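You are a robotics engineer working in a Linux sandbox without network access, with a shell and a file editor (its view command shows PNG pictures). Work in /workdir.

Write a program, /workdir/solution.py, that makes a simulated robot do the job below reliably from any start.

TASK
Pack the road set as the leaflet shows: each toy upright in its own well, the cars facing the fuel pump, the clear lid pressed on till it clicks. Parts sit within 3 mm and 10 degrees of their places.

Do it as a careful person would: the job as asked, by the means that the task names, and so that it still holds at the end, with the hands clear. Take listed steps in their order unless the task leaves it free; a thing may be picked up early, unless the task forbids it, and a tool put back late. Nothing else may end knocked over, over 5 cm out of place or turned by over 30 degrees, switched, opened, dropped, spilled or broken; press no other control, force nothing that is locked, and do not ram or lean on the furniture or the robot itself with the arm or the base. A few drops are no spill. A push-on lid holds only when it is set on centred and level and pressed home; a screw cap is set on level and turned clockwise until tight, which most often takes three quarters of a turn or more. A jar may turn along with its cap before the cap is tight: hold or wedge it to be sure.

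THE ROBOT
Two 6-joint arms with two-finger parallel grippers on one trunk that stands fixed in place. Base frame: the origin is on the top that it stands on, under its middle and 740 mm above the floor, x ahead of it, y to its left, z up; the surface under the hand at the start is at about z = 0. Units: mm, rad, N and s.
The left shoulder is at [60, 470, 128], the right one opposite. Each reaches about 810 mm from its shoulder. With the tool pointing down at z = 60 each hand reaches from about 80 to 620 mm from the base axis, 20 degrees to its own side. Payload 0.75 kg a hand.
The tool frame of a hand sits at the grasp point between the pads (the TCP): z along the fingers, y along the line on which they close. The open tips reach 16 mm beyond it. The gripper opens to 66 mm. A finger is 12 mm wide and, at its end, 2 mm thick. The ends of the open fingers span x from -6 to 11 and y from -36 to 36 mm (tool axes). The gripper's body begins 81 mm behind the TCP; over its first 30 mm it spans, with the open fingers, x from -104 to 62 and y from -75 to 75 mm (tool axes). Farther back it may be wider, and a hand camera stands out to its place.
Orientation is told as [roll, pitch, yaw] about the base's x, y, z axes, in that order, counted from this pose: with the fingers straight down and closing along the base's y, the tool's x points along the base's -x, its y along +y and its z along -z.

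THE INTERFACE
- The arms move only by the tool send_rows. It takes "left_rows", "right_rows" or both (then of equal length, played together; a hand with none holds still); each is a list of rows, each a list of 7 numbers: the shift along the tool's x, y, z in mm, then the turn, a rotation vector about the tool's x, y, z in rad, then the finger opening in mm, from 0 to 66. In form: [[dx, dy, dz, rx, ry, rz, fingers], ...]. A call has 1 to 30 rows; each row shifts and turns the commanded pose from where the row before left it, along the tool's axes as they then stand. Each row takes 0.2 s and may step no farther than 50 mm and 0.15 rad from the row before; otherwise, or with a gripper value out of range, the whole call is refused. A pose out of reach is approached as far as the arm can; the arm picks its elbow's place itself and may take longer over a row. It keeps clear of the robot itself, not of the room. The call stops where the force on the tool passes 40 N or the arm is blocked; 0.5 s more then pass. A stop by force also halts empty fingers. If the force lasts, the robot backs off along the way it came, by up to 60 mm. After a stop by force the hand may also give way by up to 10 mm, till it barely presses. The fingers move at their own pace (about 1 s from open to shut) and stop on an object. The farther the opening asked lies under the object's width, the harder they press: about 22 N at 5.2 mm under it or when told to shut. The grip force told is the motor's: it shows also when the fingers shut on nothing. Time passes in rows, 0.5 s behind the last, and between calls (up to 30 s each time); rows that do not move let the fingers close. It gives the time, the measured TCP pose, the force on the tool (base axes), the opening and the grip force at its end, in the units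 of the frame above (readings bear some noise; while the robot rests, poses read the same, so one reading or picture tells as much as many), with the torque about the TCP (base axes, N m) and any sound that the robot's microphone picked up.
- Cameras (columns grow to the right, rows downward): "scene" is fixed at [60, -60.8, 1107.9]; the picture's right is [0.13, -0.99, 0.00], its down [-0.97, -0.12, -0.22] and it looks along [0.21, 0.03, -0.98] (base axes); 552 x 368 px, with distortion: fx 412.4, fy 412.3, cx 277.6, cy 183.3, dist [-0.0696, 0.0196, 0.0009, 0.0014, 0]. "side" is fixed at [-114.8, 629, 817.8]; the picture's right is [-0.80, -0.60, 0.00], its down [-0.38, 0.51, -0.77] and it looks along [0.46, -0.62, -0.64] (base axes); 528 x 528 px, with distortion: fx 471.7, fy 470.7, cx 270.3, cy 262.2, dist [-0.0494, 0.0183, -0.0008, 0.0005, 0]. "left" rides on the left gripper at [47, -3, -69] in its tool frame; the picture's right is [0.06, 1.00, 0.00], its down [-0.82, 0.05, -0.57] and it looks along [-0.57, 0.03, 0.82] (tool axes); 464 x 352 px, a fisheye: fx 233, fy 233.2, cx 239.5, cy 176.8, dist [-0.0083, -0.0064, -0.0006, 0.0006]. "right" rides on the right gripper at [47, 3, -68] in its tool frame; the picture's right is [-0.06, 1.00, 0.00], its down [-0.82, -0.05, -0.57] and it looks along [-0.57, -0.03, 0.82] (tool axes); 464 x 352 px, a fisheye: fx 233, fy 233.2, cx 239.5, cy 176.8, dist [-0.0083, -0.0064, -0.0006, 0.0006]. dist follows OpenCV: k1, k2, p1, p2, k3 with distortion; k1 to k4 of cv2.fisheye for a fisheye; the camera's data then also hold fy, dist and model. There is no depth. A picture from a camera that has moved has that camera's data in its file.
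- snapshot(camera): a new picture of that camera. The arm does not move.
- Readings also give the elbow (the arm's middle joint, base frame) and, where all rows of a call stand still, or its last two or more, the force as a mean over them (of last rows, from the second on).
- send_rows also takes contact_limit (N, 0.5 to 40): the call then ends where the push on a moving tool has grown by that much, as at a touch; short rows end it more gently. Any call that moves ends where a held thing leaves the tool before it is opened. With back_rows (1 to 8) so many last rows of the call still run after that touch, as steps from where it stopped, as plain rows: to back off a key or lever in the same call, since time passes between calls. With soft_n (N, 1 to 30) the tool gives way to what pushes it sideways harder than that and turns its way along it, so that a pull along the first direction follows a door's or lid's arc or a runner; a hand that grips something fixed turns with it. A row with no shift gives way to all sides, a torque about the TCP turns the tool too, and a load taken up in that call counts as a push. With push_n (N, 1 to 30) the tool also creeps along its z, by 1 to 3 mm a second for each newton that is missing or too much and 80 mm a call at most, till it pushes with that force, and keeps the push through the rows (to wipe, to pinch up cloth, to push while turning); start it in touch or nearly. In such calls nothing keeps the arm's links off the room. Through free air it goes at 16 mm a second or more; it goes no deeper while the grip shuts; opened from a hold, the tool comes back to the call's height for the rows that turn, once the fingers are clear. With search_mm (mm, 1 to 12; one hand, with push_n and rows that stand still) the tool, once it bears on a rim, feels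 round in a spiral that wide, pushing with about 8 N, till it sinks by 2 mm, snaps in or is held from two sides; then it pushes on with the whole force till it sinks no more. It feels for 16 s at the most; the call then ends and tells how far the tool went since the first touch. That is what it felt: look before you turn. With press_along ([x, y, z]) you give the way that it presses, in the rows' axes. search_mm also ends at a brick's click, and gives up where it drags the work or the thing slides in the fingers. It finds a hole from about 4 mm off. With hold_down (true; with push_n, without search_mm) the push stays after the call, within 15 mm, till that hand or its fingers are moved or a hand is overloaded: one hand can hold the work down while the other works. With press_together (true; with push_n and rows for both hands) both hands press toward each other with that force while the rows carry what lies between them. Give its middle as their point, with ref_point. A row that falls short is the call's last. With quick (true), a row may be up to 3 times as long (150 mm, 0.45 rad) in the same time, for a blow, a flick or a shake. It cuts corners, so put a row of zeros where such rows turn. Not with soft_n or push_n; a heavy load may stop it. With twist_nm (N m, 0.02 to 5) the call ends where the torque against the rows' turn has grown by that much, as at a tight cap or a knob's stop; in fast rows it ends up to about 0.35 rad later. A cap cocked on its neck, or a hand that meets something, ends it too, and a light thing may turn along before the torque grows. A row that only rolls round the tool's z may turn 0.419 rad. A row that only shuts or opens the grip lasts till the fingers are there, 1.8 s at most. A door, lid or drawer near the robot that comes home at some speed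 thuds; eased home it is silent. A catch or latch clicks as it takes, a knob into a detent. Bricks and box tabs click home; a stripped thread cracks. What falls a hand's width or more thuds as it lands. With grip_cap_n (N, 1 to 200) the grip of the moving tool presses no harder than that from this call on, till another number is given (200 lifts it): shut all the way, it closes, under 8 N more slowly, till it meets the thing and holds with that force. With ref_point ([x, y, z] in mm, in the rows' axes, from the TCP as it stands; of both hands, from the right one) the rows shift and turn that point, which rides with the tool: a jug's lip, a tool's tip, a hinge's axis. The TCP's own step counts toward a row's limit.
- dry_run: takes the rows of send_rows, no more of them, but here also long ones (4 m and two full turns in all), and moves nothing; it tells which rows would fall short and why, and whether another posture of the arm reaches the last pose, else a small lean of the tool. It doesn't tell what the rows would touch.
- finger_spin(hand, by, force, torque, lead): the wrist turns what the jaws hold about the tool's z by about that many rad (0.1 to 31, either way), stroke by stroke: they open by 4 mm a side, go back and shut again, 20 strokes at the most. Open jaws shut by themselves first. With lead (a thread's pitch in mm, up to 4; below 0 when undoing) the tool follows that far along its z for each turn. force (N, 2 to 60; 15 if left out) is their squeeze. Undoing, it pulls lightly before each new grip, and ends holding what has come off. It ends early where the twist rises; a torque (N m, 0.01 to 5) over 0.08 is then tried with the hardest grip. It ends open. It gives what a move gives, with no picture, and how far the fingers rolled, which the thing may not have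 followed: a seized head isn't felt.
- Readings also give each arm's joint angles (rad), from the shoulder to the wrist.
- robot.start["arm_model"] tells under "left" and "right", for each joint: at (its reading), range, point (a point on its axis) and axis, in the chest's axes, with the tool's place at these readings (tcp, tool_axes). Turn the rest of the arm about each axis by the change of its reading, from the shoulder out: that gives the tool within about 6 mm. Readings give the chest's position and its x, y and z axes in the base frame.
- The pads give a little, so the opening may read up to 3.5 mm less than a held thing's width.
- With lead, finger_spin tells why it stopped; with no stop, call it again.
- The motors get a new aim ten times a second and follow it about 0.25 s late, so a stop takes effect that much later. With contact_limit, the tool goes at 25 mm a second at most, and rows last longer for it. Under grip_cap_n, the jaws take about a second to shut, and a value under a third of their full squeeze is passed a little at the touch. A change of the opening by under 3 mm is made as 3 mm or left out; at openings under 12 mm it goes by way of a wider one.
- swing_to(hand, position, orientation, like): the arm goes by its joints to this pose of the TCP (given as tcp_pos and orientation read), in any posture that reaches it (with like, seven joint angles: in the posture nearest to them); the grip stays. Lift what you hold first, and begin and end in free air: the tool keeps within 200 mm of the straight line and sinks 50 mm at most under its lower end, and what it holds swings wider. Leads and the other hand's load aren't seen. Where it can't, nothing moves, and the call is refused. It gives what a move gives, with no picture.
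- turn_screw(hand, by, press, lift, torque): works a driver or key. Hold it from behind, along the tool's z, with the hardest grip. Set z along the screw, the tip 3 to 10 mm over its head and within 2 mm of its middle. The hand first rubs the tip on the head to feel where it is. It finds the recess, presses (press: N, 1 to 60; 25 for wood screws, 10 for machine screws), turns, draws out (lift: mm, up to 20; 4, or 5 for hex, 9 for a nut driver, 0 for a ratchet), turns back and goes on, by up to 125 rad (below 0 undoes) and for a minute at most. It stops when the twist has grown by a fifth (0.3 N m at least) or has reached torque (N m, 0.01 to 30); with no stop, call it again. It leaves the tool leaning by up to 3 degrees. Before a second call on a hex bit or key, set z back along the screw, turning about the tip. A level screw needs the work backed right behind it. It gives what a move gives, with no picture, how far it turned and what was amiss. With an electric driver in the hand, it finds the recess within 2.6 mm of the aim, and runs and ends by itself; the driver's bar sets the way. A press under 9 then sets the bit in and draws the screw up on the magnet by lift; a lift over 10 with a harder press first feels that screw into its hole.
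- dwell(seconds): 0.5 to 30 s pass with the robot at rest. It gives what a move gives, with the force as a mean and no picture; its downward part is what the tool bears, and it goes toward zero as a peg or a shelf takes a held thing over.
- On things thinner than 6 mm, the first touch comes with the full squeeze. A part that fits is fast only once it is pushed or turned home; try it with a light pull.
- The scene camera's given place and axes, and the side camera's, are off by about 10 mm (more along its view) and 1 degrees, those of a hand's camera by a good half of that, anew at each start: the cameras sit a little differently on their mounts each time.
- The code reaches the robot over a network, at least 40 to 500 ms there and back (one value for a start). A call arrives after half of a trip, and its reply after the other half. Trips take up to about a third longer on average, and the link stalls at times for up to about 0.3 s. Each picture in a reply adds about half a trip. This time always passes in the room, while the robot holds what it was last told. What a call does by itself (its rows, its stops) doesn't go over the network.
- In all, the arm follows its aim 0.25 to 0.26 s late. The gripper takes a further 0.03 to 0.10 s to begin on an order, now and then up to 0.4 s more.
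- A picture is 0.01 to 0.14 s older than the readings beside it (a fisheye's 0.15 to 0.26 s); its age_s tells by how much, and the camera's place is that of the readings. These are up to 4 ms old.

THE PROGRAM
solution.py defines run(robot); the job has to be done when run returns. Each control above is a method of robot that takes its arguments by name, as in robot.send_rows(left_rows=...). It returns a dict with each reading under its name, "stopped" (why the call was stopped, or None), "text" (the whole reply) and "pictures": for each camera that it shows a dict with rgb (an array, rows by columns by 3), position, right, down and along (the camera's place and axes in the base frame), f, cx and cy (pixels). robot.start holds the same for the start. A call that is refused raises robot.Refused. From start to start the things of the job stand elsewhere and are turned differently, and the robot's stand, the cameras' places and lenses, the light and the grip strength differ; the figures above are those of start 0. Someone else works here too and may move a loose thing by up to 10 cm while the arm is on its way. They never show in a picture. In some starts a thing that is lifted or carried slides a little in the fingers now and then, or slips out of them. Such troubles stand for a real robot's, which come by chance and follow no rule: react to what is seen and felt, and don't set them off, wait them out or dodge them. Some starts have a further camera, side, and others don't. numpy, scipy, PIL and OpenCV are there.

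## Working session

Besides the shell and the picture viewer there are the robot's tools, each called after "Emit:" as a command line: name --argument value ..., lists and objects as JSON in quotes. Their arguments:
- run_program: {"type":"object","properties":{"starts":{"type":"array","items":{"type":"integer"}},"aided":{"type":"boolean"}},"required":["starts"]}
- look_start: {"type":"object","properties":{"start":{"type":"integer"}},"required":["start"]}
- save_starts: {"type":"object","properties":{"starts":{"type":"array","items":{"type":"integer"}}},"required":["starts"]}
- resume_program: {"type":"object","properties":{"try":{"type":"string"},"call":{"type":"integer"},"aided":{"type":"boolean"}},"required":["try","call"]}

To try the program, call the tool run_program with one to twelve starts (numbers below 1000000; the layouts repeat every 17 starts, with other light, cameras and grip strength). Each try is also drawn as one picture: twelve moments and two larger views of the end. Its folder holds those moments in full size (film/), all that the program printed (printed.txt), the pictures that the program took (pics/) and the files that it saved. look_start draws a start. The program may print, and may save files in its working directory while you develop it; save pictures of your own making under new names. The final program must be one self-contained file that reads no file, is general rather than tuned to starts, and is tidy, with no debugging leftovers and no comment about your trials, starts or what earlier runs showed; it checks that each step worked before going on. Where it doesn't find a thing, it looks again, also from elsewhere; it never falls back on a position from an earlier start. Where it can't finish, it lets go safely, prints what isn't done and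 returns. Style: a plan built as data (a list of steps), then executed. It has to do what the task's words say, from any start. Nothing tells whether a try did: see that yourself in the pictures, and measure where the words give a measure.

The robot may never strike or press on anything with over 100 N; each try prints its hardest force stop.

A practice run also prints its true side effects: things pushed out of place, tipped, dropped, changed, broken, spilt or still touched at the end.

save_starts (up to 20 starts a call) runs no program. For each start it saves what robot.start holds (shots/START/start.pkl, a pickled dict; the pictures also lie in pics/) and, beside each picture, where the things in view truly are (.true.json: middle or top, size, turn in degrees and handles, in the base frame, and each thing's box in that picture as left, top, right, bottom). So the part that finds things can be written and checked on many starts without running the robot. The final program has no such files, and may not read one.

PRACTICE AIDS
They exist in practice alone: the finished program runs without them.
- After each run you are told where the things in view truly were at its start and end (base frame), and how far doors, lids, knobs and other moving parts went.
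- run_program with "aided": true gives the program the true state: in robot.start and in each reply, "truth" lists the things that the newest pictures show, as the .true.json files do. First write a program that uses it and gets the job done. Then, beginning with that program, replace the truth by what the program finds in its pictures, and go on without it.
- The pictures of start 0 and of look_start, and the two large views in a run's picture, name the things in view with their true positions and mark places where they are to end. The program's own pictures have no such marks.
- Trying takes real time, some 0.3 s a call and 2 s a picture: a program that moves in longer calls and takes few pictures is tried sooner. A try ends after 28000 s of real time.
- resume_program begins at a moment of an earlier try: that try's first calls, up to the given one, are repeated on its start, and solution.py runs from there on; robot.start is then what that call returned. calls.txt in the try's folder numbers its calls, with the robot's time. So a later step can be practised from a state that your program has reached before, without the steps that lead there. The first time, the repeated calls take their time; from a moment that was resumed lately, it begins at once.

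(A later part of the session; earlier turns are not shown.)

```bash
cd /workdir && cat src/60_planner.py src/40_arm.py
```

```text
# ---------------------------------------------------------------- choosing grasps and transfers

CONTACT = np.array([3.5, 0, 14.0])
STEEPEST = 66 * DEG
PICK_GAP, RELEASE_GAP = 12.0, 8.0
TRANSFER_COST = 3.0


def spare_pinches(kind):
    """Pinches for a toy that lies awkwardly: from each spot on it straight through to one that faces the other way."""
    for point, axis in zip(kind.surface[0], unit(kind.surface[1])):
        origins = point + 1.5 * np.cross(axis, sphere_points(8)) - 100 * axis
        widths = 100 - np.minimum(kind.cast(origins, np.tile(axis, (8, 1)))[0], 100)
        middle = point - axis * widths.mean() / 2
        if np.ptp(widths) < 1.1 and 4 < widths.mean() < OPEN - 6:
            yield middle, axis, widths.mean(), np.linalg.norm(middle - kind.centre) / 10 + np.ptp(widths)


@cache
def grasps_of(kind, spare=False):
    """The tool's poses in the toy's frame with which the fingertips can pinch it, their widths and demerits."""
    pinches, step = (spare_pinches(kind), 15) if spare else (kind.pinches, 7.5)
    poses, widths, demerits = [], [], []
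    for (point, axis, width, demerit), side, pitch in itertools.product(pinches, (1, -1), np.arange(0, 360, step) * DEG):
        y = axis * side
        across = unit(np.cross(y, Z if abs(y[2]) < 0.9 else X))
        z = across * np.sin(pitch) + np.cross(y, across) * np.cos(pitch)
        pose = frame(np.c_[np.cross(y, z), y, z], point) @ shift(-CONTACT)
        if kind.distances(apply(pose, finger_points(width + 4))).min() > 0:
            poses.append(pose), widths.append(width), demerits.append(demerit)
    return np.array(poses), np.array(widths), np.array(demerits)


def finger_sweep(opening, ups):
    """The fingers' points in the tool's frame on their way straight down, for each direction of up."""
    rises = np.array([0, 9, 19, 30])[:, None, None] * ups[:, None, None]
    return (finger_points(min(opening, OPEN)) + rises).reshape(len(ups), -1, 3)


def hand_costs(world, arm, tools, width, gap, toy):
    """How awkward each tool pose is for taking or leaving a toy; infinite where it cannot be done."""
    costs = np.full(len(tools), np.inf)
    q = arm.inverse(tools)
    room = np.minimum(arm.room(q), arm.room(arm.inverse(shift(Z * 55) @ tools)) + 0.04)
    chosen = np.flatnonzero(room > 0.06)
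    if len(chosen):
        tools, q = tools[chosen], q[chosen]
        fingers = apply(tools, finger_sweep(width + gap, tools[:, 2, :3]))
        others = world.obstacles(toy)
        beside = np.minimum(distances(fingers, others, 12).min(1), clearance(arm, q, BODY_SKIN, others + world.floors, 15) - 3)
        below = distances(fingers[:, :2 * len(FINGER_SKIN)], world.floors, 8).min(1)
        tilt = np.arccos(np.clip(-tools[:, 2, 2], -1, 1))
        cost = (tilt / 0.7) ** 2 + (0.1 / room[chosen]) ** 2 + (4 / beside) ** 2 + (2 / below) ** 2
        for snag in world.snags:
            cost += 5 * np.exp(-(((tools - snag)[:, :3] / [0.5, 0.5, 0.5, 25]) ** 2).sum((1, 2)))
        costs[chosen] = np.where((beside > 1.8) & (below > 0.9), cost, np.inf)
    return costs


def stance_costs(world, arm, toy, poses, gap, spare=False):
    """For toy poses that differ only in place and yaw: each grasp's cost, and the look-alike pose that it is best for."""
    kind = toy.shape
    grasps, widths, _ = grasps_of(kind, spare)
    alike = poses[:, None] @ kind.alike[:1 if spare else None]
    tools = alike[:, :, None] @ grasps
    costs = np.full(tools.shape[:3], np.inf)
    for width in set(widths):
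        turns, numbers = np.nonzero((tools[0, :, :, 2, 2] < -np.cos(STEEPEST)) & (abs(tools[0, :, :, 2, 1]) < 0.6) & (widths == width))
        if len(turns):
            sweep = apply(grasps[numbers], finger_sweep(width + gap, tools[0, turns, numbers, 2, :3]))
            free = np.array([kind.distances(points).min() > 1 for points in sweep])
            turns, numbers = turns[free], numbers[free]
            for i in range(len(poses)):
                costs[i, turns, numbers] = hand_costs(world, arm, tools[i, turns, numbers], width, gap, toy)
    return costs.min(1), alike[np.arange(len(poses))[:, None], costs.argmin(1)]


def free_spots(world, toy):
    """Level places with room around them: two that both arms reach, and one in easy reach of each arm."""
    grid = table_grid(range(100, 440, 10), range(-420, 250, 10), [0]).astype(float)
    rings = [world.floor_levels(grid + np.array([np.cos(a), np.sin(a), 0]) * (toy.shape.radius + 4)) for a in np.arange(8) * np.pi / 4]
    grid[:, 2] = rings[0]
    room = distances(grid + 12 * Z, world.obstacles(toy) + [world.base], 90)
    room[np.ptp(rings, axis=0) > 0] = 0
    spots = []
    for zone in (abs(grid[:, 1]) < 90, abs(grid[:, 1]) < 130, (grid[:, 1] < -150) & (grid[:, 0] > 220), grid[:, 1] > 130):
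        best = np.argmax(room * zone - 0.03 * np.hypot(grid[:, 0] - 260, grid[:, 1] + 100))
        if room[best] * zone[best] > toy.shape.radius + 4:
            spots.append(grid[best])
            room[np.linalg.norm(grid - grid[best], axis=1) < 60] = 0
    return spots[:3]


def staging_poses(world, toy, rest):
    turns = toy.shape.turns if rest is toy.shape.rests[0] else 1
    yaws = np.arange(0, 2 * np.pi / turns - 0.01, 30 * DEG)
    return np.array([frame(Z * yaw, spot) @ rest for spot in free_spots(world, toy) for yaw in yaws])


@dataclass
class Transfer:
    """One pick and place: the arm takes the toy (posed as source) by the grasp and leaves it posed as target."""
    toy: Thing
    arm: Arm
    grasp: np.ndarray
    width: float
    source: np.ndarray
    target: np.ndarray
    well: Well
    cost: float
    gap: float = PICK_GAP


def plan_transfer(world, arms, toy, well, rests):
    """The first transfer of the cheapest way into the well; on the way the toy may be set down in the given rests."""
    grasps, widths, demerits = grasps_of(toy.shape)
    groups = [(toy.pose[None], PICK_GAP, 0), ((world.base.pose @ well.seat)[None], RELEASE_GAP, 0)]
    groups += [(staging_poses(world, toy, rest), PICK_GAP, 2 * (number > 0)) for number, rest in enumerate(rests)]
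    groups = [group for group in groups if len(group[0])]
    stances = [[stance_costs(world, arm, toy, poses, gap) for poses, gap, _ in groups] for arm in arms]
    costs, poses = (np.array([np.concatenate([stance[i] for stance in row]) for row in stances]) for i in (0, 1))
    costs[:, 1] *= 2
    extra = np.concatenate([[demerit] * len(group) for group, _, demerit in groups])
    to_go = np.full(len(extra), np.inf)
    to_go[1] = 0
    for _ in range(4):
        onward = (costs + (to_go + extra)[:, None])[:, 1:]
        totals = TRANSFER_COST + demerits + costs + onward.min(1, keepdims=True)
        to_go = totals.min((0, 2))
        to_go[1] = 0
    arm, grasp = np.unravel_index(totals[:, 0].argmin(), totals[:, 0].shape)
    target = 1 + onward[arm, :, grasp].argmin()
    return Transfer(toy, arms[arm], grasps[grasp], widths[grasp], poses[arm, 0, grasp], poses[arm, target, grasp],
                    well if target == 1 else None, to_go[0])


def best_transfer(world, arms, toys, well):
    """The best next transfer among toys of one kind; it tries set-downs only where the direct way is awkward."""
    rests = toys[0].shape.rests
    for allowed, good_enough in (([], 8), (rests[:1], 16), (rests, np.inf)):
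        best = min((plan_transfer(world, arms, toy, well, allowed) for toy in toys), key=lambda transfer: transfer.cost)
        if best.cost < good_enough:
            return best
    return None


def best_rescue(world, arms, toy):
    """The easiest pinch of any kind that lifts a toy out of a tight place, if there is one."""
    grasps, widths, demerits = grasps_of(toy.shape, True)
    for gap in (PICK_GAP, 7):
        costs = np.array([stance_costs(world, arm, toy, toy.pose[None], gap, True)[0][0] for arm in arms]) + demerits
        arm, grasp = np.unravel_index(costs.argmin(), costs.shape)
        if np.isfinite(costs.min()):
            return Transfer(toy, arms[arm], grasps[grasp], widths[grasp], toy.pose, None, None, costs.min(), gap)
    return None


def best_set_down(world, arm):
    """The best pose in which the arm can leave its toy with the grip that it has: upright, lying, as it is, or where it was."""
    toy, found = arm.held, [(100, arm.taken_from)]
    as_held = toy.shape.standing(arm.pose @ arm.grip)
    for (rest, demerit), drop in itertools.product(zip([as_held, *toy.shape.rests], [20, 0, 5, 5, 5]), (0, 2, 5)):
        poses = shift(Z * drop) @ (staging_poses(world, toy, rest).reshape(-1, 1, 4, 4) @ toy.shape.alike).reshape(-1, 4, 4)
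        tools = poses @ inv(arm.grip)
        found += zip(hand_costs(world, arm, tools, arm.width, PICK_GAP, toy) + demerit + 2 * drop + 9 * tools[:, 2, 1] ** 2, poses)
    return min(found, key=lambda entry: entry[0])[1]


# A toy enters its well tipped toward one corner, slides into that corner and is stood up there.
# Each row: mm toward the corner, mm across, the corner's depth under the rim, the share of the tilt.
ENTRY = np.array([(-3, 0, -12, 1), (-3, 0, -1, 1), (-3, 1.2, 1.5, 1), (-2.5, -1.5, 3, 1), (-1, 1.5, 3.5, 1), (0.5, -1.2, 4, 1),
                  (2, 0, 4, 1), (2, 0, 4.5, 0.5), (2, 0, 5, 0), (1.2, 1.2, 6, 0), (0.8, -1.2, 7.5, 0), (0, 0, 8.5, 0)])
ENTRY_RISE = 5.8


def tip_in(well, lead, tilt, rows, sunk=0.0):
    """The toy's poses in the base's frame for rows of ENTRY; lead points to the corner or side that goes in first."""
    half = np.array([well.length, well.width or well.length, 1]) / 2
    turn = np.cross(Z, lead * (ENTRY_RISE + 1.2 * (np.linalg.norm(lead) < 1.1)) / (2 * half)) * tilt
    return np.array([shift(well.x, well.y, 0) @ shift(lead * along + np.cross(Z, unit(lead)) * across)
                     @ turned(shift(-Z * min(depth + sunk, WELL_DEPTH - 1)), turn * share, lead * half)
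                     for along, across, depth, share in rows])


def entry_paths(well, tilt):
    """The ways into a well, one for each corner or side. A car's wheels go in sideways first, then its ends lengthwise."""
    for angle in np.arange(45, 405, 90 if well.width else 45) * DEG:
        way = np.array([np.cos(angle), np.sin(angle), 0])
        lead = np.sign(way) if well.width else way
        if well.overhang:
            wheels = shift(-3 * lead * X) @ tip_in(well, lead * Y, tilt, ENTRY[:9])
            yield np.vstack([wheels, tip_in(well, lead * X, 0.7, ENTRY[3:] * [1, 0.5, 1, 1], well.overhang)])
        else:
            yield tip_in(well, lead, tilt, ENTRY)


def best_entries(world, arm, well, turn):
    """The ways into the well that the arm and the neighbours allow; roomy ones that do not swing the toy in the fingers first."""
    toy, found = arm.held, []
    hand = hand_points(arm.width)
    load = np.vstack([hand, apply(arm.grip, toy.shape.cover)])
    for tilt in (1, 0.6, 0):
        for path in entry_paths(well, tilt):
            tools = world.base.pose @ path @ turn @ inv(arm.grip)
            q = arm.inverse(np.vstack([[shift(Z * height) @ tools[0] for height in (30, 15)], tools]))
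            room = arm.room(q).min()
            beside = min(clearance(arm, q, load, world.obstacles(toy), 10).min(), clearance(arm, q, hand, world.floors, 10).min() + 2)
            if room > -0.02 and beside > 1:
                swing = unit(difference(tools[-1], tools[0])[3:])[1] ** 2
                found.append(((4 / beside) ** 2 + (0.08 / (room + 0.06)) ** 2 + 4 * (1 - tilt) + 2 * swing, path @ turn))
    return [path for _, path in sorted(found, key=lambda entry: entry[0])]


# The height of the lid's lower edge: over the table while it is carried, and over the base's top once it rests there.
LID_CARRY, LID_REST = 86.0, -3.0
# The lid circles a little on its way down, to find the lead-in of the base's wall (mm from its rest).
LID_ENTRY = np.array([(0, 0, 7), (1.8, 0, 6), (0, 1.8, 5.5), (-1.8, 0, 5), (0, -1.8, 4.5), (0, 0, 3), (0, 0, -2)])


def lid_path(source, target):
    """The lid's poses on its way up, over the toys' heads and down."""
    up, down = (shift(Z * max(LID_CARRY - apply(end, LID_BULK.corners)[:, 2].min(), 0)) @ end for end in (source, target))
    return np.array([source, *(between(up, down, part) for part in np.linspace(0, 1, 9)), target])


def best_lid_transfer(world, arms, target):
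    """The easiest way to take the lid by its handle and bring it to a pose, either way round."""
    found = []
    for arm, pitch, first, second in itertools.product(arms, np.arange(-40, 41, 10) * DEG, (0, np.pi), (0, np.pi)):
        grasp = frame(Y * pitch, Z * (LID_HEIGHT + 6 + 3 * abs(pitch))) @ TOOL_DOWN @ shift(-CONTACT)
        path = lid_path(world.lid.pose @ frame(Z * first), target @ frame(Z * second))
        q = arm.inverse(path @ grasp)
        room = arm.room(q).min()
        if room > 0.03 and abs(np.diff(q, axis=0)).max() < 0.8:
            beside = clearance(arm, q, hand_points(HANDLE_WIDTH + PICK_GAP), world.obstacles(world.lid)).min()
            cost = (pitch / 0.5) ** 2 + (0.15 / room) ** 2 + np.linalg.norm(difference(path[0], path[-1])[3:]) / 2
            if beside > 3:
                found.append(Transfer(world.lid, arm, grasp, HANDLE_WIDTH, path[0], path[-1], None, cost))
    if not found:
        raise Trouble("there is no way to bring the lid to the base")
    return min(found, key=lambda transfer: transfer.cost)


# ---------------------------------------------------------------- the arms

OPEN = 66.0
WRIST_TO_TOOL = np.array([[0.0, 0, 1], [0, 1, 0], [-1, 0, 0]])
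JOINT_LOW = np.array([-2.9, -1.6, 0.55, -2.9, 0.2, -2.93])
JOINT_HIGH = np.array([2.9, 1.15, 3.0, 2.9, 2.13, 2.93])
# A joint rests SAG per N m of weight beyond its aim, and trails it by its friction.
SAG = np.array([0, 2.5, 2.1, 5.0, 3.0, 0]) * 1e-3
FRICTION = np.array([5.3, 3.3, 2.7, 2.0, 2.0, 4.3]) * 1e-3
FRICTION_PER_LOAD = np.array([0, 1.25, 1.2, 3.0, 3.0, 0]) * 1e-3
LINK_MASSES = np.array([0.79, 0.32, 0.41, 0.12, 0.85])


class Arm:
    """Kinematics, calibration and friction-compensated motion of one arm.

    Joint angles and poses are the true ones: what is read, plus the calibrated offsets."""

    def __init__(self, robot, name):
        self.robot, self.name = robot, name
        start = robot.start
        model = start["arm_model"][name]
        points = np.array(model["point"])
        self.side = 1 if points[0, 1] > 0 else -1
        self.shoulder = points[1] + start["chest position"]
        self.upper, self.fore = np.linalg.norm(points[[3, 5]] - points[[1, 3]], axis=1)
        self.hand = np.linalg.norm(model["tcp"] - points[5])
        self.crank = np.arctan2((points[3] - points[1]) @ unit((points[5] - points[1]) * [1, 1, 0]),
                                points[3, 2] - points[1, 2]) - model["at"][1]
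        self.offsets = np.zeros(6)
        self.white = self.held = self.grip = self.taken_from = None
        self.reply = start
        self.opening = OPEN
        self.anchored = self.clicked = False
        self.aim = self.goal = self.joints
        self.trail = np.zeros(6)
        first = start["pictures"].get(name) or robot.snapshot(camera=name)["pictures"][name]
        self.mount = self.read_mount = inv(self.pose) @ Picture(first).read

    # Kinematics.

    def links(self, q):
        """Elbow, wrist, tool pose and joint axes for joint angles (one set or a stack)."""
        q = np.asarray(q, float)
        waist = axis_turns(2, q[..., 0])
        elbow = self.shoulder + (waist @ axis_turns(1, q[..., 1] + self.crank))[..., 2] * self.upper
        fore = waist @ axis_turns(1, q[..., 1] + q[..., 2] - np.pi / 2)
        wrist = elbow + fore[..., 0] * self.fore
        bent = fore @ axis_turns(0, q[..., 3]) @ axis_turns(1, q[..., 4])
        tool = frames(bent @ axis_turns(0, q[..., 5]) @ WRIST_TO_TOOL, wrist + bent[..., 0] * self.hand)
        return elbow, wrist, tool, [waist[..., 2], waist[..., 1], waist[..., 1], fore[..., 0], bent[..., 1], bent[..., 0]]

    def forward(self, q):
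        return self.links(q)[2]

    def inverse(self, pose):
        """Joint angles for a tool pose (one or a stack), with the elbow up."""
        wrist = pose[..., :3, 3] - pose[..., :3, 2] * self.hand - self.shoulder
        out = np.hypot(wrist[..., 0], wrist[..., 1])
        far = np.hypot(out, wrist[..., 2])
        a, b = self.upper, self.fore
        waist = np.arctan2(wrist[..., 1], wrist[..., 0])
        at_shoulder = np.arccos(np.clip((a * a + far * far - b * b) / (2 * a * far), -1, 1))
        shoulder = np.arctan2(out, wrist[..., 2]) - at_shoulder - self.crank
        elbow = np.arccos(np.clip((far * far - a * a - b * b) / (2 * a * b), -1, 1)) + self.crank
        fore = axis_turns(2, waist) @ axis_turns(1, shoulder + elbow - np.pi / 2)
        rest = np.swapaxes(fore, -1, -2) @ pose[..., :3, :3] @ WRIST_TO_TOOL.T
        return np.stack([waist, shoulder, elbow, np.arctan2(rest[..., 1, 0], -rest[..., 2, 0]),
                         np.arccos(np.clip(rest[..., 0, 0], -1, 1)), np.arctan2(rest[..., 0, 1], rest[..., 0, 2])], -1)

    def room(self, q):
        """How far the joints stay from their limits (rad); below 0 they are out of range."""
        read = q - self.offsets
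        return np.minimum(read - JOINT_LOW, JOINT_HIGH - read).min(-1)

    def within_reach(self, pose, margin=0.05):
        """The pose, drawn toward the shoulder and lowered a little if the arm needs that."""
        inward = unit((self.shoulder - pose[:3, 3]) * [1, 1, 0]) - 0.3 * Z
        trials = np.array([shift(inward * way) @ pose for way in range(0, 130, 10)])
        return trials[np.minimum(self.room(self.inverse(trials)), margin).argmax()]

    def slack(self, q):
        """Each joint's sag under the arm's weight, and its friction (rad)."""
        elbow, wrist, tool, axes = self.links(q)
        pivots = [self.shoulder, self.shoulder, elbow, wrist, wrist, wrist]
        centres = np.array([self.shoulder + 0.7 * (elbow - self.shoulder), elbow + 0.35 * (wrist - elbow),
                            elbow + 0.84 * (wrist - elbow), wrist + 45 * tool[:3, 2], wrist + 95 * tool[:3, 2]])
        torque = np.zeros(6)
        for j in range(1, 6):
            lever = LINK_MASSES[j - 1:] @ (centres[j - 1:] - pivots[j])
            torque[j] = -9.81e-3 * (axes[j][0] * lever[1] - axes[j][1] * lever[0])
        return SAG * torque, FRICTION + FRICTION_PER_LOAD * abs(torque)

    # Readings.

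    @property
    def joints(self):
        turn = Rotation.from_euler("xyz", self.reply[f"{self.name}_orientation"]).as_matrix()
        return self.inverse(frame(turn, self.reply[f"{self.name}_tcp_pos"]) @ TOOL_DOWN) + self.offsets

    @property
    def pose(self):
        return self.forward(self.joints)

    @property
    def width(self):
        return self.reply[f"{self.name}_width"]

    def look(self):
        picture = Picture(self.robot.snapshot(camera=self.name)["pictures"][self.name])
        picture.arm, picture.opening, picture.white = self, self.width, self.white
        picture.joints, picture.pose = self.joints - self.offsets, self.pose @ self.mount
        return picture

    # Motion.

    def heed(self, reply):
        self.reply = reply
        if self.held and self.held.name == "lid" and any(sound in str(reply.get("heard")) for sound in ("snap", "click")):
            self.clicked = True
        if reply["stopped"]:
            self.goal, self.aim, self.anchored = self.joints, self.joints - self.offsets, False
            raise Stopped(f"the {self.name} arm was stopped: {reply['stopped']}")

    def restate_aim(self):
        """Give the motors their aim outright: rows only add to it, and the robot clips it near its limits."""
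        pose = self.forward(self.aim)
        angles = Rotation.from_matrix((pose @ TOOL_DOWN)[:3, :3]).as_euler("xyz")
        self.heed(self.robot.swing_to(hand=self.name, position=pose[:3, 3].tolist(), orientation=angles.tolist(),
                                      like=self.reply[f"{self.name}_joint angles"]))

    def anchor(self):
        """Give the motors a known aim, right where the arm is."""
        self.goal, self.trail = self.joints, np.zeros(6)
        self.aim = self.goal - self.offsets - self.slack(self.goal)[0]
        self.restate_aim()
        self.anchored = True

    def row_to(self, q):
        """The row that takes the joints to q, aiming ahead by their friction."""
        sag, friction = self.slack(q)
        self.trail = np.clip(self.trail + (q - self.goal) / 0.0015, -1, 1)
        aim = q - self.offsets - sag + self.trail * friction
        row = difference(self.forward(self.aim), self.forward(aim)).tolist() + [float(self.opening)]
        self.goal, self.aim = q, aim
        return row

    def send(self, rows, **options):
        for first in range(0, len(rows), 30):
            self.heed(self.robot.send_rows(**{f"{self.name}_rows": rows[first:first + 30]}, **options))

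    def run(self, path, speed=34.0, rest=0):
        """Move through joint positions at speed mm a row, then stand for some rows."""
        rows = []
        for q in path:
            start = self.goal
            poses = self.forward(np.linspace(start, q, 9))
            length = 8 * np.linalg.norm(np.diff(poses[:, :3, 3], axis=0), axis=1).max()
            turn = 8 * np.linalg.norm(rotvec(poses[:-1].transpose(0, 2, 1) @ poses[1:]), axis=1).max()
            count = int(np.ceil(max(length / speed, turn / min(0.115, speed / 120), 1e-6)))
            rows += [self.row_to(start + (q - start) * (i + 1) / count) for i in range(count)]
        self.send(rows + [[0.0] * 6 + [float(self.opening)]] * rest)

    def line(self, poses, step, start=None):
        """Joint positions along straight lines through the poses, from the start or else from the present goal."""
        path, start = [], self.forward(self.goal) if start is None else start
        for pose in poses:
            change = difference(start, pose)
            count = int(np.ceil(max(np.linalg.norm(change[:3]) / step, np.linalg.norm(change[3:]) / min(0.1, step / 80), 1e-6)))
            path += [self.inverse(between(start, pose, (i + 1) / count)) for i in range(count)]
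            start = pose
        return path

    def rise(self, height, **options):
        """Go straight up, and then a little toward the shoulder where the reach ends."""
        start = self.forward(self.goal)
        self.move(*(self.within_reach(shift(Z * height * part) @ start, 0) for part in (1 / 3, 2 / 3, 1)), **options)

    def move(self, *poses, speed=20.0, rest=0):
        """Move along straight lines through tool poses."""
        path = self.line(poses, speed * 0.98)
        if self.room(np.array(path)).min() < -0.05 or abs(np.diff([self.goal] + path, axis=0)).max() > 0.9:
            raise Trouble("a move is out of the arm's reach")
        self.run(path, speed, rest)

    def set_fingers(self, opening, **options):
        self.opening = float(np.clip(opening, 0, OPEN))
        self.send([[0.0] * 6 + [self.opening]] * 2, **options)
```

Emit:
run_program --starts '[1,3,5,8,12,13,14,15,9,10]' --aided true

```text
start 1: the program ran to its end; ended at 1539 s after 721 calls; force stops 0; side effects: none; picture: runs/018_start1/film.png
truly, at the start (base frame, mm): road set base middle [354.0, 20.0, 20.0], turned -90.0 degrees; traffic cone middle [496.0, -103.0, 31.0], turned -97.0 degrees; traffic cone middle [328.0, -360.0, 31.0], turned 1.0 degrees; traffic cone middle [466.0, -445.0, 27.0], turned -129.0 degrees; traffic cone middle [454.0, -384.0, 31.0], turned -75.0 degrees; stop sign middle [442.0, -164.0, 37.0], turned -63.0 degrees; arrow sign middle [423.0, -316.0, 37.0], turned 153.0 degrees; road barrier middle [339.0, -194.0, 28.0], turned 77.0 degrees; toy drum middle [300.0, -458.0, 13.0], turned -5.0 degrees; road barrier middle [304.0, -295.0, 28.0], turned -84.0 degrees; toy drum middle [395.0, -235.0, 28.0], turned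 -21.0 degrees; traffic light middle [357.0, -322.0, 39.0], turned 163.0 degrees; little red car middle [169.0, -335.0, 21.0], turned -61.0 degrees; little blue car middle [204.0, -89.0, 24.0], turned -22.0 degrees; little green car middle [186.0, -34.0, 24.0], turned -5.0 degrees; fuel pump middle [253.0, -331.0, 37.0], turned 168.0 degrees
truly, at the end (base frame, mm): road set base middle [353.0, 19.0, 20.0], turned -90.0 degrees; traffic cone middle [408.0, -46.0, 35.0], turned -90.0 degrees; traffic cone middle [407.0, 86.0, 35.0], turned 2.0 degrees; traffic cone middle [407.0, 129.0, 35.0], turned 0.0 degrees; traffic cone middle [407.0, -90.0, 35.0], turned 0.0 degrees; stop sign middle [406.0, 41.0, 41.0], turned 90.0 degrees; arrow sign middle [407.0, -2.0, 41.0], turned -91.0 degrees; road barrier middle [353.0, 118.0, 32.0], turned -90.0 degrees; toy drum middle [353.0, -26.0, 32.0], turned 167.0 degrees; road barrier middle [354.0, -79.0, 32.0], turned -90.0 degrees; toy drum middle [353.0, 62.0, 32.0], turned 110.0 degrees; traffic light middle [354.0, 18.0, 43.0], turned 0.0 degrees; little red car middle [298.0, 117.0, 28.0], turned -90.0 degrees; little blue car middle [299.0, 46.0, 28.0], turned -89.0 degrees; little green car middle [300.0, -27.0, 28.0], turned -89.0 degrees; fuel pump middle [299.0, -91.0, 41.0], turned 90.0 degrees
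The set is packed and the lid has clicked home.

start 3: the program ran to its end; ended at 2073 s after 893 calls; force stops 0; side effects: none; picture: runs/018_start3/film.png
truly, at the start (base frame, mm): road set base middle [354.0, 20.0, 20.0], turned -90.0 degrees; traffic cone middle [473.0, -164.0, 31.0], turned -140.0 degrees; traffic cone middle [454.0, -248.0, 31.0], turned -93.0 degrees; traffic cone middle [420.0, -425.0, 31.0], turned 152.0 degrees; traffic cone middle [387.0, -358.0, 31.0], turned 16.0 degrees; stop sign middle [394.0, -166.0, 37.0], turned -57.0 degrees; arrow sign middle [413.0, -286.0, 37.0], turned -12.0 degrees; road barrier middle [459.0, -209.0, 28.0], turned -179.0 degrees; toy drum middle [532.0, -248.0, 13.0], turned -90.0 degrees; road barrier middle [304.0, -295.0, 28.0], turned -84.0 degrees; toy drum middle [494.0, -454.0, 13.0], turned 0.0 degrees; traffic light middle [496.0, -325.0, 39.0], turned 129.0 degrees; little red car middle [209.0, -113.0, 24.0], turned -37.0 degrees; little blue car middle [122.0, -44.0, 15.0], turned -154.0 degrees; little green car middle [205.0, -34.0, 24.0], turned 159.0 degrees; fuel pump middle [127.0, -186.0, 11.0], turned 13.0 degrees
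truly, at the end (base frame, mm): road set base middle [357.0, 18.0, 20.0], turned -89.0 degrees; traffic cone middle [412.0, -91.0, 35.0], turned -89.0 degrees; traffic cone middle [412.0, -46.0, 35.0], turned -90.0 degrees; traffic cone middle [409.0, 129.0, 35.0], turned -88.0 degrees; traffic cone middle [410.0, 85.0, 35.0], turned 1.0 degrees; stop sign middle [410.0, 41.0, 41.0], turned -86.0 degrees; arrow sign middle [410.0, -4.0, 41.0], turned -89.0 degrees; road barrier middle [358.0, -79.0, 32.0], turned -90.0 degrees; toy drum middle [357.0, -25.0, 32.0], turned 17.0 degrees; road barrier middle [356.0, 117.0, 32.0], turned 91.0 degrees; toy drum middle [355.0, 62.0, 32.0], turned 23.0 degrees; traffic light middle [356.0, 18.0, 43.0], turned -179.0 degrees; little red car middle [301.0, 116.0, 28.0], turned -88.0 degrees; little blue car middle [302.0, 44.0, 28.0], turned -89.0 degrees; little green car middle [303.0, -29.0, 28.0], turned -89.0 degrees; fuel pump middle [304.0, -92.0, 41.0], turned 91.0 degrees
The set is packed and the lid has clicked home.

start 5: the program ran to its end; ended at 1885 s after 832 calls; force stops 0; side effects: none; picture: runs/018_start5/film.png
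truly, at the start (base frame, mm): road set base middle [354.0, 20.0, 20.0], turned -90.0 degrees; traffic cone middle [486.0, -67.0, 31.0], turned 19.0 degrees; traffic cone middle [454.0, -248.0, 31.0], turned -93.0 degrees; traffic cone middle [454.0, -316.0, 31.0], turned -84.0 degrees; traffic cone middle [467.0, -422.0, 31.0], turned 69.0 degrees; stop sign middle [347.0, -159.0, 37.0], turned 43.0 degrees; arrow sign middle [359.0, -347.0, 37.0], turned -81.0 degrees; road barrier middle [482.0, 25.0, 28.0], turned -91.0 degrees; toy drum middle [379.0, -294.0, 28.0], turned -118.0 degrees; road barrier middle [462.0, -364.0, 28.0], turned 173.0 degrees; toy drum middle [390.0, -414.0, 28.0], turned 49.0 degrees; traffic light middle [335.0, -391.0, 39.0], turned 128.0 degrees; little red car middle [106.0, -215.0, 15.0], turned 90.0 degrees; little blue car middle [189.0, -422.0, 24.0], turned -122.0 degrees; little green car middle [91.0, 62.0, 15.0], turned 129.0 degrees; fuel pump middle [185.0, -270.0, 37.0], turned -31.0 degrees
truly, at the end (base frame, mm): road set base middle [352.0, 19.0, 20.0], turned -91.0 degrees; traffic cone middle [407.0, 129.0, 35.0], turned 89.0 degrees; traffic cone middle [407.0, -47.0, 35.0], turned -1.0 degrees; traffic cone middle [406.0, -91.0, 35.0], turned 89.0 degrees; traffic cone middle [406.0, 85.0, 35.0], turned 89.0 degrees; stop sign middle [407.0, 40.0, 41.0], turned -90.0 degrees; arrow sign middle [406.0, -4.0, 41.0], turned 89.0 degrees; road barrier middle [354.0, 117.0, 32.0], turned -91.0 degrees; toy drum middle [353.0, 62.0, 32.0], turned -163.0 degrees; road barrier middle [352.0, -78.0, 32.0], turned 89.0 degrees; toy drum middle [352.0, -24.0, 32.0], turned -11.0 degrees; traffic light middle [352.0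, 19.0, 43.0], turned 180.0 degrees; little red car middle [300.0, 117.0, 28.0], turned -91.0 degrees; little blue car middle [298.0, 46.0, 28.0], turned -90.0 degrees; little green car middle [298.0, -27.0, 28.0], turned -91.0 degrees; fuel pump middle [297.0, -90.0, 41.0], turned -91.0 degrees
The set is packed and the lid has clicked home.

start 8: the program ran to its end; ended at 2169 s after 1013 calls; force stops 0; side effects: none; picture: runs/018_start8/film.png
truly, at the start (base frame, mm): road set base middle [406.0, 43.0, 20.0], turned 92.0 degrees; traffic cone middle [497.0, -217.0, 31.0], turned -22.0 degrees; traffic cone middle [454.0, -248.0, 31.0], turned -93.0 degrees; traffic cone middle [429.0, -316.0, 31.0], turned -55.0 degrees; traffic cone middle [474.0, -399.0, 31.0], turned 61.0 degrees; stop sign middle [480.0, -143.0, 37.0], turned -50.0 degrees; arrow sign middle [430.0, -364.0, 37.0], turned -5.0 degrees; road barrier middle [321.0, -149.0, 28.0], turned -50.0 degrees; toy drum middle [335.0, -298.0, 28.0], turned 125.0 degrees; road barrier middle [341.0, -358.0, 28.0], turned 90.0 degrees; toy drum middle [371.0, -428.0, 28.0], turned -167.0 degrees; traffic light middle [298.0, -406.0, 39.0], turned -165.0 degrees; little red car middle [219.0, -331.0, 24.0], turned 79.0 degrees; little blue car middle [144.0, 71.0, 15.0], turned 40.0 degrees; little green car middle [143.0, -161.0, 13.0], turned 97.0 degrees; fuel pump middle [123.0, -317.0, 28.0], turned -22.0 degrees
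truly, at the end (base frame, mm): road set base middle [406.0, 43.0, 20.0], turned 92.0 degrees; traffic cone middle [355.0, -25.0, 35.0], turned 3.0 degrees; traffic cone middle [348.0, 151.0, 35.0], turned 6.0 degrees; traffic cone middle [349.0, 107.0, 35.0], turned 92.0 degrees; traffic cone middle [355.0, -70.0, 35.0], turned 91.0 degrees; stop sign middle [353.0, 19.0, 41.0], turned 92.0 degrees; arrow sign middle [351.0, 62.0, 41.0], turned 91.0 degrees; road barrier middle [403.0, 142.0, 32.0], turned -88.0 degrees; toy drum middle [405.0, 86.0, 32.0], turned 102.0 degrees; road barrier middle [409.0, -56.0, 32.0], turned -88.0 degrees; toy drum middle [407.0, -1.0, 32.0], turned 165.0 degrees; traffic light middle [406.0, 43.0, 43.0], turned -88.0 degrees; little red car middle [463.0, -52.0, 28.0], turned 92.0 degrees; little blue car middle [460.0, 19.0, 28.0], turned 92.0 degrees; little green car middle [458.0, 91.0, 28.0], turned 93.0 degrees; fuel pump middle [456.0, 154.0, 41.0], turned 92.0 degrees
The set is packed and the lid has clicked home.

start 12: the program ran to its end; ended at 1693 s after 744 calls; force stops 0; side effects: none; picture: runs/018_start12/film.png
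truly, at the start (base frame, mm): road set base middle [341.0, 16.0, 20.0], turned -90.0 degrees; traffic cone middle [471.0, -73.0, 31.0], turned -169.0 degrees; traffic cone middle [454.0, -322.0, 31.0], turned 151.0 degrees; traffic cone middle [511.0, -262.0, 22.0], turned -176.0 degrees; traffic cone middle [425.0, -370.0, 31.0], turned -48.0 degrees; stop sign middle [391.0, -168.0, 37.0], turned 165.0 degrees; arrow sign middle [458.0, -425.0, 37.0], turned 21.0 degrees; road barrier middle [300.0, -211.0, 28.0], turned -48.0 degrees; toy drum middle [406.0, -318.0, 28.0], turned -72.0 degrees; road barrier middle [350.0, -312.0, 28.0], turned -38.0 degrees; toy drum middle [330.0, -464.0, 13.0], turned -179.0 degrees; traffic light middle [305.0, -365.0, 39.0], turned 129.0 degrees; little red car middle [210.0, -377.0, 24.0], turned 55.0 degrees; little blue car middle [184.0, -97.0, 24.0], turned 101.0 degrees; little green car middle [131.0, -267.0, 15.0], turned 24.0 degrees; fuel pump middle [295.0, -481.0, 8.0], turned 39.0 degrees
truly, at the end (base frame, mm): road set base middle [340.0, 15.0, 20.0], turned -90.0 degrees; traffic cone middle [396.0, 125.0, 35.0], turned -92.0 degrees; traffic cone middle [394.0, -50.0, 35.0], turned -91.0 degrees; traffic cone middle [394.0, -95.0, 35.0], turned 0.0 degrees; traffic cone middle [395.0, 82.0, 35.0], turned -89.0 degrees; stop sign middle [394.0, 37.0, 41.0], turned -90.0 degrees; arrow sign middle [394.0, -7.0, 41.0], turned 96.0 degrees; road barrier middle [341.0, 114.0, 32.0], turned 89.0 degrees; toy drum middle [340.0, 58.0, 32.0], turned 147.0 degrees; road barrier middle [340.0, -83.0, 32.0], turned 91.0 degrees; toy drum middle [341.0, -29.0, 32.0], turned -34.0 degrees; traffic light middle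 [339.0, 15.0, 43.0], turned 89.0 degrees; little red car middle [287.0, 114.0, 28.0], turned -90.0 degrees; little blue car middle [287.0, 42.0, 28.0], turned -91.0 degrees; little green car middle [287.0, -31.0, 28.0], turned -90.0 degrees; fuel pump middle [285.0, -95.0, 41.0], turned 90.0 degrees
The set is packed and the lid has clicked home.

start 13: the program ran to its end; ended at 1755 s after 829 calls; force stops 0; side effects: none; picture: runs/018_start13/film.png
truly, at the start (base frame, mm): road set base middle [358.0, 87.0, 20.0], turned -9.0 degrees; traffic cone middle [474.0, -65.0, 31.0], turned 117.0 degrees; traffic cone middle [352.0, -219.0, 31.0], turned -89.0 degrees; traffic cone middle [473.0, -215.0, 31.0], turned 19.0 degrees; traffic cone middle [420.0, -259.0, 31.0], turned 126.0 degrees; stop sign middle [476.0, -140.0, 37.0], turned 85.0 degrees; arrow sign middle [513.0, -385.0, 28.0], turned 56.0 degrees; road barrier middle [301.0, -120.0, 28.0], turned -12.0 degrees; toy drum middle [356.0, -281.0, 28.0], turned -177.0 degrees; road barrier middle [312.0, -297.0, 28.0], turned -105.0 degrees; toy drum middle [412.0, -185.0, 28.0], turned -15.0 degrees; traffic light middle [496.0, -273.0, 39.0], turned -112.0 degrees; little red car middle [184.0, -251.0, 24.0], turned 83.0 degrees; little blue car middle [90.0, -109.0, 15.0], turned 118.0 degrees; little green car middle [142.0, 0.0, 15.0], turned 31.0 degrees; fuel pump middle [186.0, -148.0, 37.0], turned 155.0 degrees
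truly, at the end (base frame, mm): road set base middle [358.0, 86.0, 20.0], turned -8.0 degrees; traffic cone middle [475.0, 123.0, 35.0], turned 172.0 degrees; traffic cone middle [430.0, 130.0, 35.0], turned -8.0 degrees; traffic cone middle [257.0, 157.0, 35.0], turned 172.0 degrees; traffic cone middle [301.0, 149.0, 35.0], turned -99.0 degrees; stop sign middle [343.0, 144.0, 41.0], turned -8.0 degrees; arrow sign middle [386.0, 136.0, 41.0], turned -2.0 degrees; road barrier middle [454.0, 73.0, 32.0], turned -8.0 degrees; toy drum middle [401.0, 80.0, 32.0], turned -180.0 degrees; road barrier middle [262.0, 101.0, 32.0], turned -8.0 degrees; toy drum middle [313.0, 92.0, 32.0], turned -96.0 degrees; traffic light middle [357.0, 87.0, 43.0], turned -9.0 degrees; little red car middle [252.0, 47.0, 28.0], turned -8.0 degrees; little blue car middle [323.0, 38.0, 28.0], turned -8.0 degrees; little green car middle [396.0, 26.0, 28.0], turned -8.0 degrees; fuel pump middle [458.0, 17.0, 41.0], turned -8.0 degrees
The set is packed and the lid has clicked home.

start 14: the program ran to its end; ended at 1423 s after 696 calls; force stops 0; side effects: none; picture: runs/018_start14/film.png
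truly, at the start (base frame, mm): road set base middle [354.0, 20.0, 20.0], turned -90.0 degrees; traffic cone middle [477.0, 59.0, 31.0], turned -24.0 degrees; traffic cone middle [434.0, -262.0, 31.0], turned -144.0 degrees; traffic cone middle [397.0, -338.0, 31.0], turned -97.0 degrees; traffic cone middle [473.0, -425.0, 31.0], turned 120.0 degrees; stop sign middle [492.0, -2.0, 37.0], turned -176.0 degrees; arrow sign middle [467.0, -376.0, 37.0], turned 138.0 degrees; road barrier middle [311.0, -232.0, 28.0], turned -158.0 degrees; toy drum middle [495.0, -248.0, 28.0], turned 157.0 degrees; road barrier middle [316.0, -427.0, 28.0], turned -175.0 degrees; toy drum middle [369.0, -243.0, 28.0], turned 120.0 degrees; traffic light middle [295.0, -354.0, 39.0], turned -54.0 degrees; little red car middle [239.0, -256.0, 24.0], turned -81.0 degrees; little blue car middle [72.0, -315.0, 15.0], turned 113.0 degrees; little green car middle [184.0, 53.0, 24.0], turned -111.0 degrees; fuel pump middle [142.0, -204.0, 8.0], turned -33.0 degrees
truly, at the end (base frame, mm): road set base middle [352.0, 19.0, 20.0], turned -90.0 degrees; traffic cone middle [407.0, 128.0, 35.0], turned 91.0 degrees; traffic cone middle [407.0, -91.0, 35.0], turned -90.0 degrees; traffic cone middle [407.0, -47.0, 35.0], turned 180.0 degrees; traffic cone middle [405.0, 84.0, 35.0], turned 90.0 degrees; stop sign middle [406.0, 40.0, 41.0], turned -90.0 degrees; arrow sign middle [406.0, -3.0, 41.0], turned -90.0 degrees; road barrier middle [353.0, 116.0, 32.0], turned 90.0 degrees; toy drum middle [352.0, -25.0, 32.0], turned 155.0 degrees; road barrier middle [351.0, -79.0, 32.0], turned -90.0 degrees; toy drum middle [353.0, 63.0, 32.0], turned 88.0 degrees; traffic light middle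 [353.0, 19.0, 43.0], turned -180.0 degrees; little red car middle [298.0, 118.0, 28.0], turned -90.0 degrees; little blue car middle [299.0, 45.0, 28.0], turned -90.0 degrees; little green car middle [297.0, -28.0, 28.0], turned -90.0 degrees; fuel pump middle [298.0, -92.0, 41.0], turned -90.0 degrees
The set is packed and the lid has clicked home.

start 15: the program ran to its end; ended at 1600 s after 731 calls; force stops 0; side effects: none; picture: runs/018_start15/film.png
truly, at the start (base frame, mm): road set base middle [386.0, 39.0, 20.0], turned -93.0 degrees; traffic cone middle [454.0, -180.0, 31.0], turned -102.0 degrees; traffic cone middle [375.0, -443.0, 22.0], turned -92.0 degrees; traffic cone middle [456.0, -256.0, 31.0], turned 165.0 degrees; traffic cone middle [402.0, -266.0, 31.0], turned -89.0 degrees; stop sign middle [358.0, -149.0, 37.0], turned 34.0 degrees; arrow sign middle [363.0, -240.0, 37.0], turned -174.0 degrees; road barrier middle [304.0, -200.0, 28.0], turned -96.0 degrees; toy drum middle [476.0, -413.0, 28.0], turned -96.0 degrees; road barrier middle [333.0, -327.0, 28.0], turned 72.0 degrees; toy drum middle [390.0, -317.0, 28.0], turned -98.0 degrees; traffic light middle [493.0, -327.0, 39.0], turned -83.0 degrees; little red car middle [121.0, 33.0, 15.0], turned -92.0 degrees; little blue car middle [50.0, -318.0, 15.0], turned 99.0 degrees; little green car middle [229.0, -10.0, 24.0], turned -162.0 degrees; fuel pump middle [144.0, -263.0, 8.0], turned -92.0 degrees
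truly, at the end (base frame, mm): road set base middle [385.0, 39.0, 20.0], turned -93.0 degrees; traffic cone middle [442.0, 103.0, 35.0], turned -3.0 degrees; traffic cone middle [446.0, 145.0, 35.0], turned -3.0 degrees; traffic cone middle [433.0, -74.0, 35.0], turned -93.0 degrees; traffic cone middle [435.0, -30.0, 35.0], turned -93.0 degrees; stop sign middle [441.0, 57.0, 41.0], turned 87.0 degrees; arrow sign middle [438.0, 14.0, 41.0], turned -93.0 degrees; road barrier middle [391.0, 136.0, 32.0], turned -94.0 degrees; toy drum middle [383.0, -6.0, 32.0], turned -100.0 degrees; road barrier middle [379.0, -59.0, 32.0], turned 87.0 degrees; toy drum middle [388.0, 83.0, 32.0], turned 48.0 degrees; traffic light middle [386.0, 38.0, 43.0], turned 177.0 degrees; little red car middle [337.0, 139.0, 28.0], turned -94.0 degrees; little blue car middle [333.0, 68.0, 28.0], turned -92.0 degrees; little green car middle [328.0, -4.0, 28.0], turned -93.0 degrees; fuel pump middle [325.0, -69.0, 41.0], turned -93.0 degrees
The set is packed and the lid has clicked home.

start 9: the program ran to its end; ended at 1679 s after 736 calls; force stops 0; side effects: none; picture: runs/018_start9/film.png
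truly, at the start (base frame, mm): road set base middle [354.0, -30.0, 20.0], turned -90.0 degrees; traffic cone middle [494.0, -192.0, 31.0], turned 20.0 degrees; traffic cone middle [476.0, -349.0, 31.0], turned 126.0 degrees; traffic cone middle [425.0, -366.0, 31.0], turned 165.0 degrees; traffic cone middle [458.0, -475.0, 31.0], turned -47.0 degrees; stop sign middle [494.0, -143.0, 37.0], turned -1.0 degrees; arrow sign middle [328.0, -288.0, 37.0], turned -70.0 degrees; road barrier middle [395.0, -232.0, 28.0], turned -11.0 degrees; toy drum middle [384.0, -303.0, 28.0], turned 136.0 degrees; road barrier middle [310.0, -387.0, 28.0], turned 93.0 degrees; toy drum middle [393.0, -478.0, 28.0], turned -144.0 degrees; traffic light middle [342.0, -441.0, 39.0], turned 161.0 degrees; little red car middle [184.0, -115.0, 24.0], turned 159.0 degrees; little blue car middle [113.0, -20.0, 15.0], turned 126.0 degrees; little green car middle [144.0, -220.0, 13.0], turned -104.0 degrees; fuel pump middle [237.0, -386.0, 37.0], turned 89.0 degrees
truly, at the end (base frame, mm): road set base middle [354.0, -30.0, 20.0], turned -90.0 degrees; traffic cone middle [409.0, -97.0, 35.0], turned -91.0 degrees; traffic cone middle [409.0, -141.0, 35.0], turned 0.0 degrees; traffic cone middle [407.0, 80.0, 35.0], turned 0.0 degrees; traffic cone middle [409.0, 36.0, 35.0], turned -90.0 degrees; stop sign middle [409.0, -9.0, 41.0], turned 90.0 degrees; arrow sign middle [408.0, -52.0, 41.0], turned 90.0 degrees; road barrier middle [354.0, -128.0, 32.0], turned 89.0 degrees; toy drum middle [354.0, 13.0, 32.0], turned 57.0 degrees; road barrier middle [354.0, 69.0, 32.0], turned -90.0 degrees; toy drum middle [354.0, -75.0, 32.0], turned -56.0 degrees; traffic light middle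 [355.0, -31.0, 43.0], turned -89.0 degrees; little red car middle [300.0, 68.0, 28.0], turned -90.0 degrees; little blue car middle [301.0, -5.0, 28.0], turned -90.0 degrees; little green car middle [300.0, -76.0, 28.0], turned -89.0 degrees; fuel pump middle [300.0, -140.0, 41.0], turned 90.0 degrees
The set is packed and the lid has clicked home.

start 10: the program ran to its end; ended at 1413 s after 748 calls; force stops 0; side effects: none; picture: runs/018_start10/film.png
truly, at the start (base frame, mm): road set base middle [385.0, 29.0, 20.0], turned -103.0 degrees; traffic cone middle [353.0, -176.0, 31.0], turned 113.0 degrees; traffic cone middle [497.0, -408.0, 31.0], turned 2.0 degrees; traffic cone middle [478.0, -313.0, 31.0], turned -124.0 degrees; traffic cone middle [430.0, -329.0, 31.0], turned -32.0 degrees; stop sign middle [396.0, -204.0, 37.0], turned 0.0 degrees; arrow sign middle [305.0, -320.0, 37.0], turned -158.0 degrees; road barrier middle [304.0, -200.0, 28.0], turned -96.0 degrees; toy drum middle [398.0, -469.0, 13.0], turned -4.0 degrees; road barrier middle [424.0, -259.0, 28.0], turned -114.0 degrees; toy drum middle [344.0, -389.0, 28.0], turned -164.0 degrees; traffic light middle [470.0, -256.0, 39.0], turned 45.0 degrees; little red car middle [209.0, -95.0, 24.0], turned -148.0 degrees; little blue car middle [197.0, 115.0, 24.0], turned 60.0 degrees; little green car middle [81.0, -138.0, 15.0], turned -1.0 degrees; fuel pump middle [269.0, -403.0, 37.0], turned -99.0 degrees
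truly, at the end (base frame, mm): road set base middle [384.0, 28.0, 20.0], turned -104.0 degrees; traffic cone middle [410.0, -91.0, 35.0], turned -103.0 degrees; traffic cone middle [463.0, 123.0, 35.0], turned -14.0 degrees; traffic cone middle [420.0, -48.0, 35.0], turned 77.0 degrees; traffic cone middle [453.0, 80.0, 35.0], turned 76.0 degrees; stop sign middle [442.0, 37.0, 41.0], turned 77.0 degrees; arrow sign middle [431.0, -5.0, 41.0], turned -104.0 degrees; road barrier middle [407.0, 124.0, 32.0], turned 76.0 degrees; toy drum middle [373.0, -14.0, 32.0], turned -114.0 degrees; road barrier middle [361.0, -66.0, 32.0], turned -103.0 degrees; toy drum middle [395.0, 71.0, 32.0], turned 156.0 degrees; traffic light middle [383.0, 28.0, 43.0], turned 166.0 degrees; little red car middle [355.0, 136.0, 28.0], turned -104.0 degrees; little blue car middle [338.0, 67.0, 28.0], turned -104.0 degrees; little green car middle [320.0, -2.0, 28.0], turned -104.0 degrees; fuel pump middle [305.0, -64.0, 41.0], turned -104.0 degrees
The set is packed and the lid has clicked home.
```

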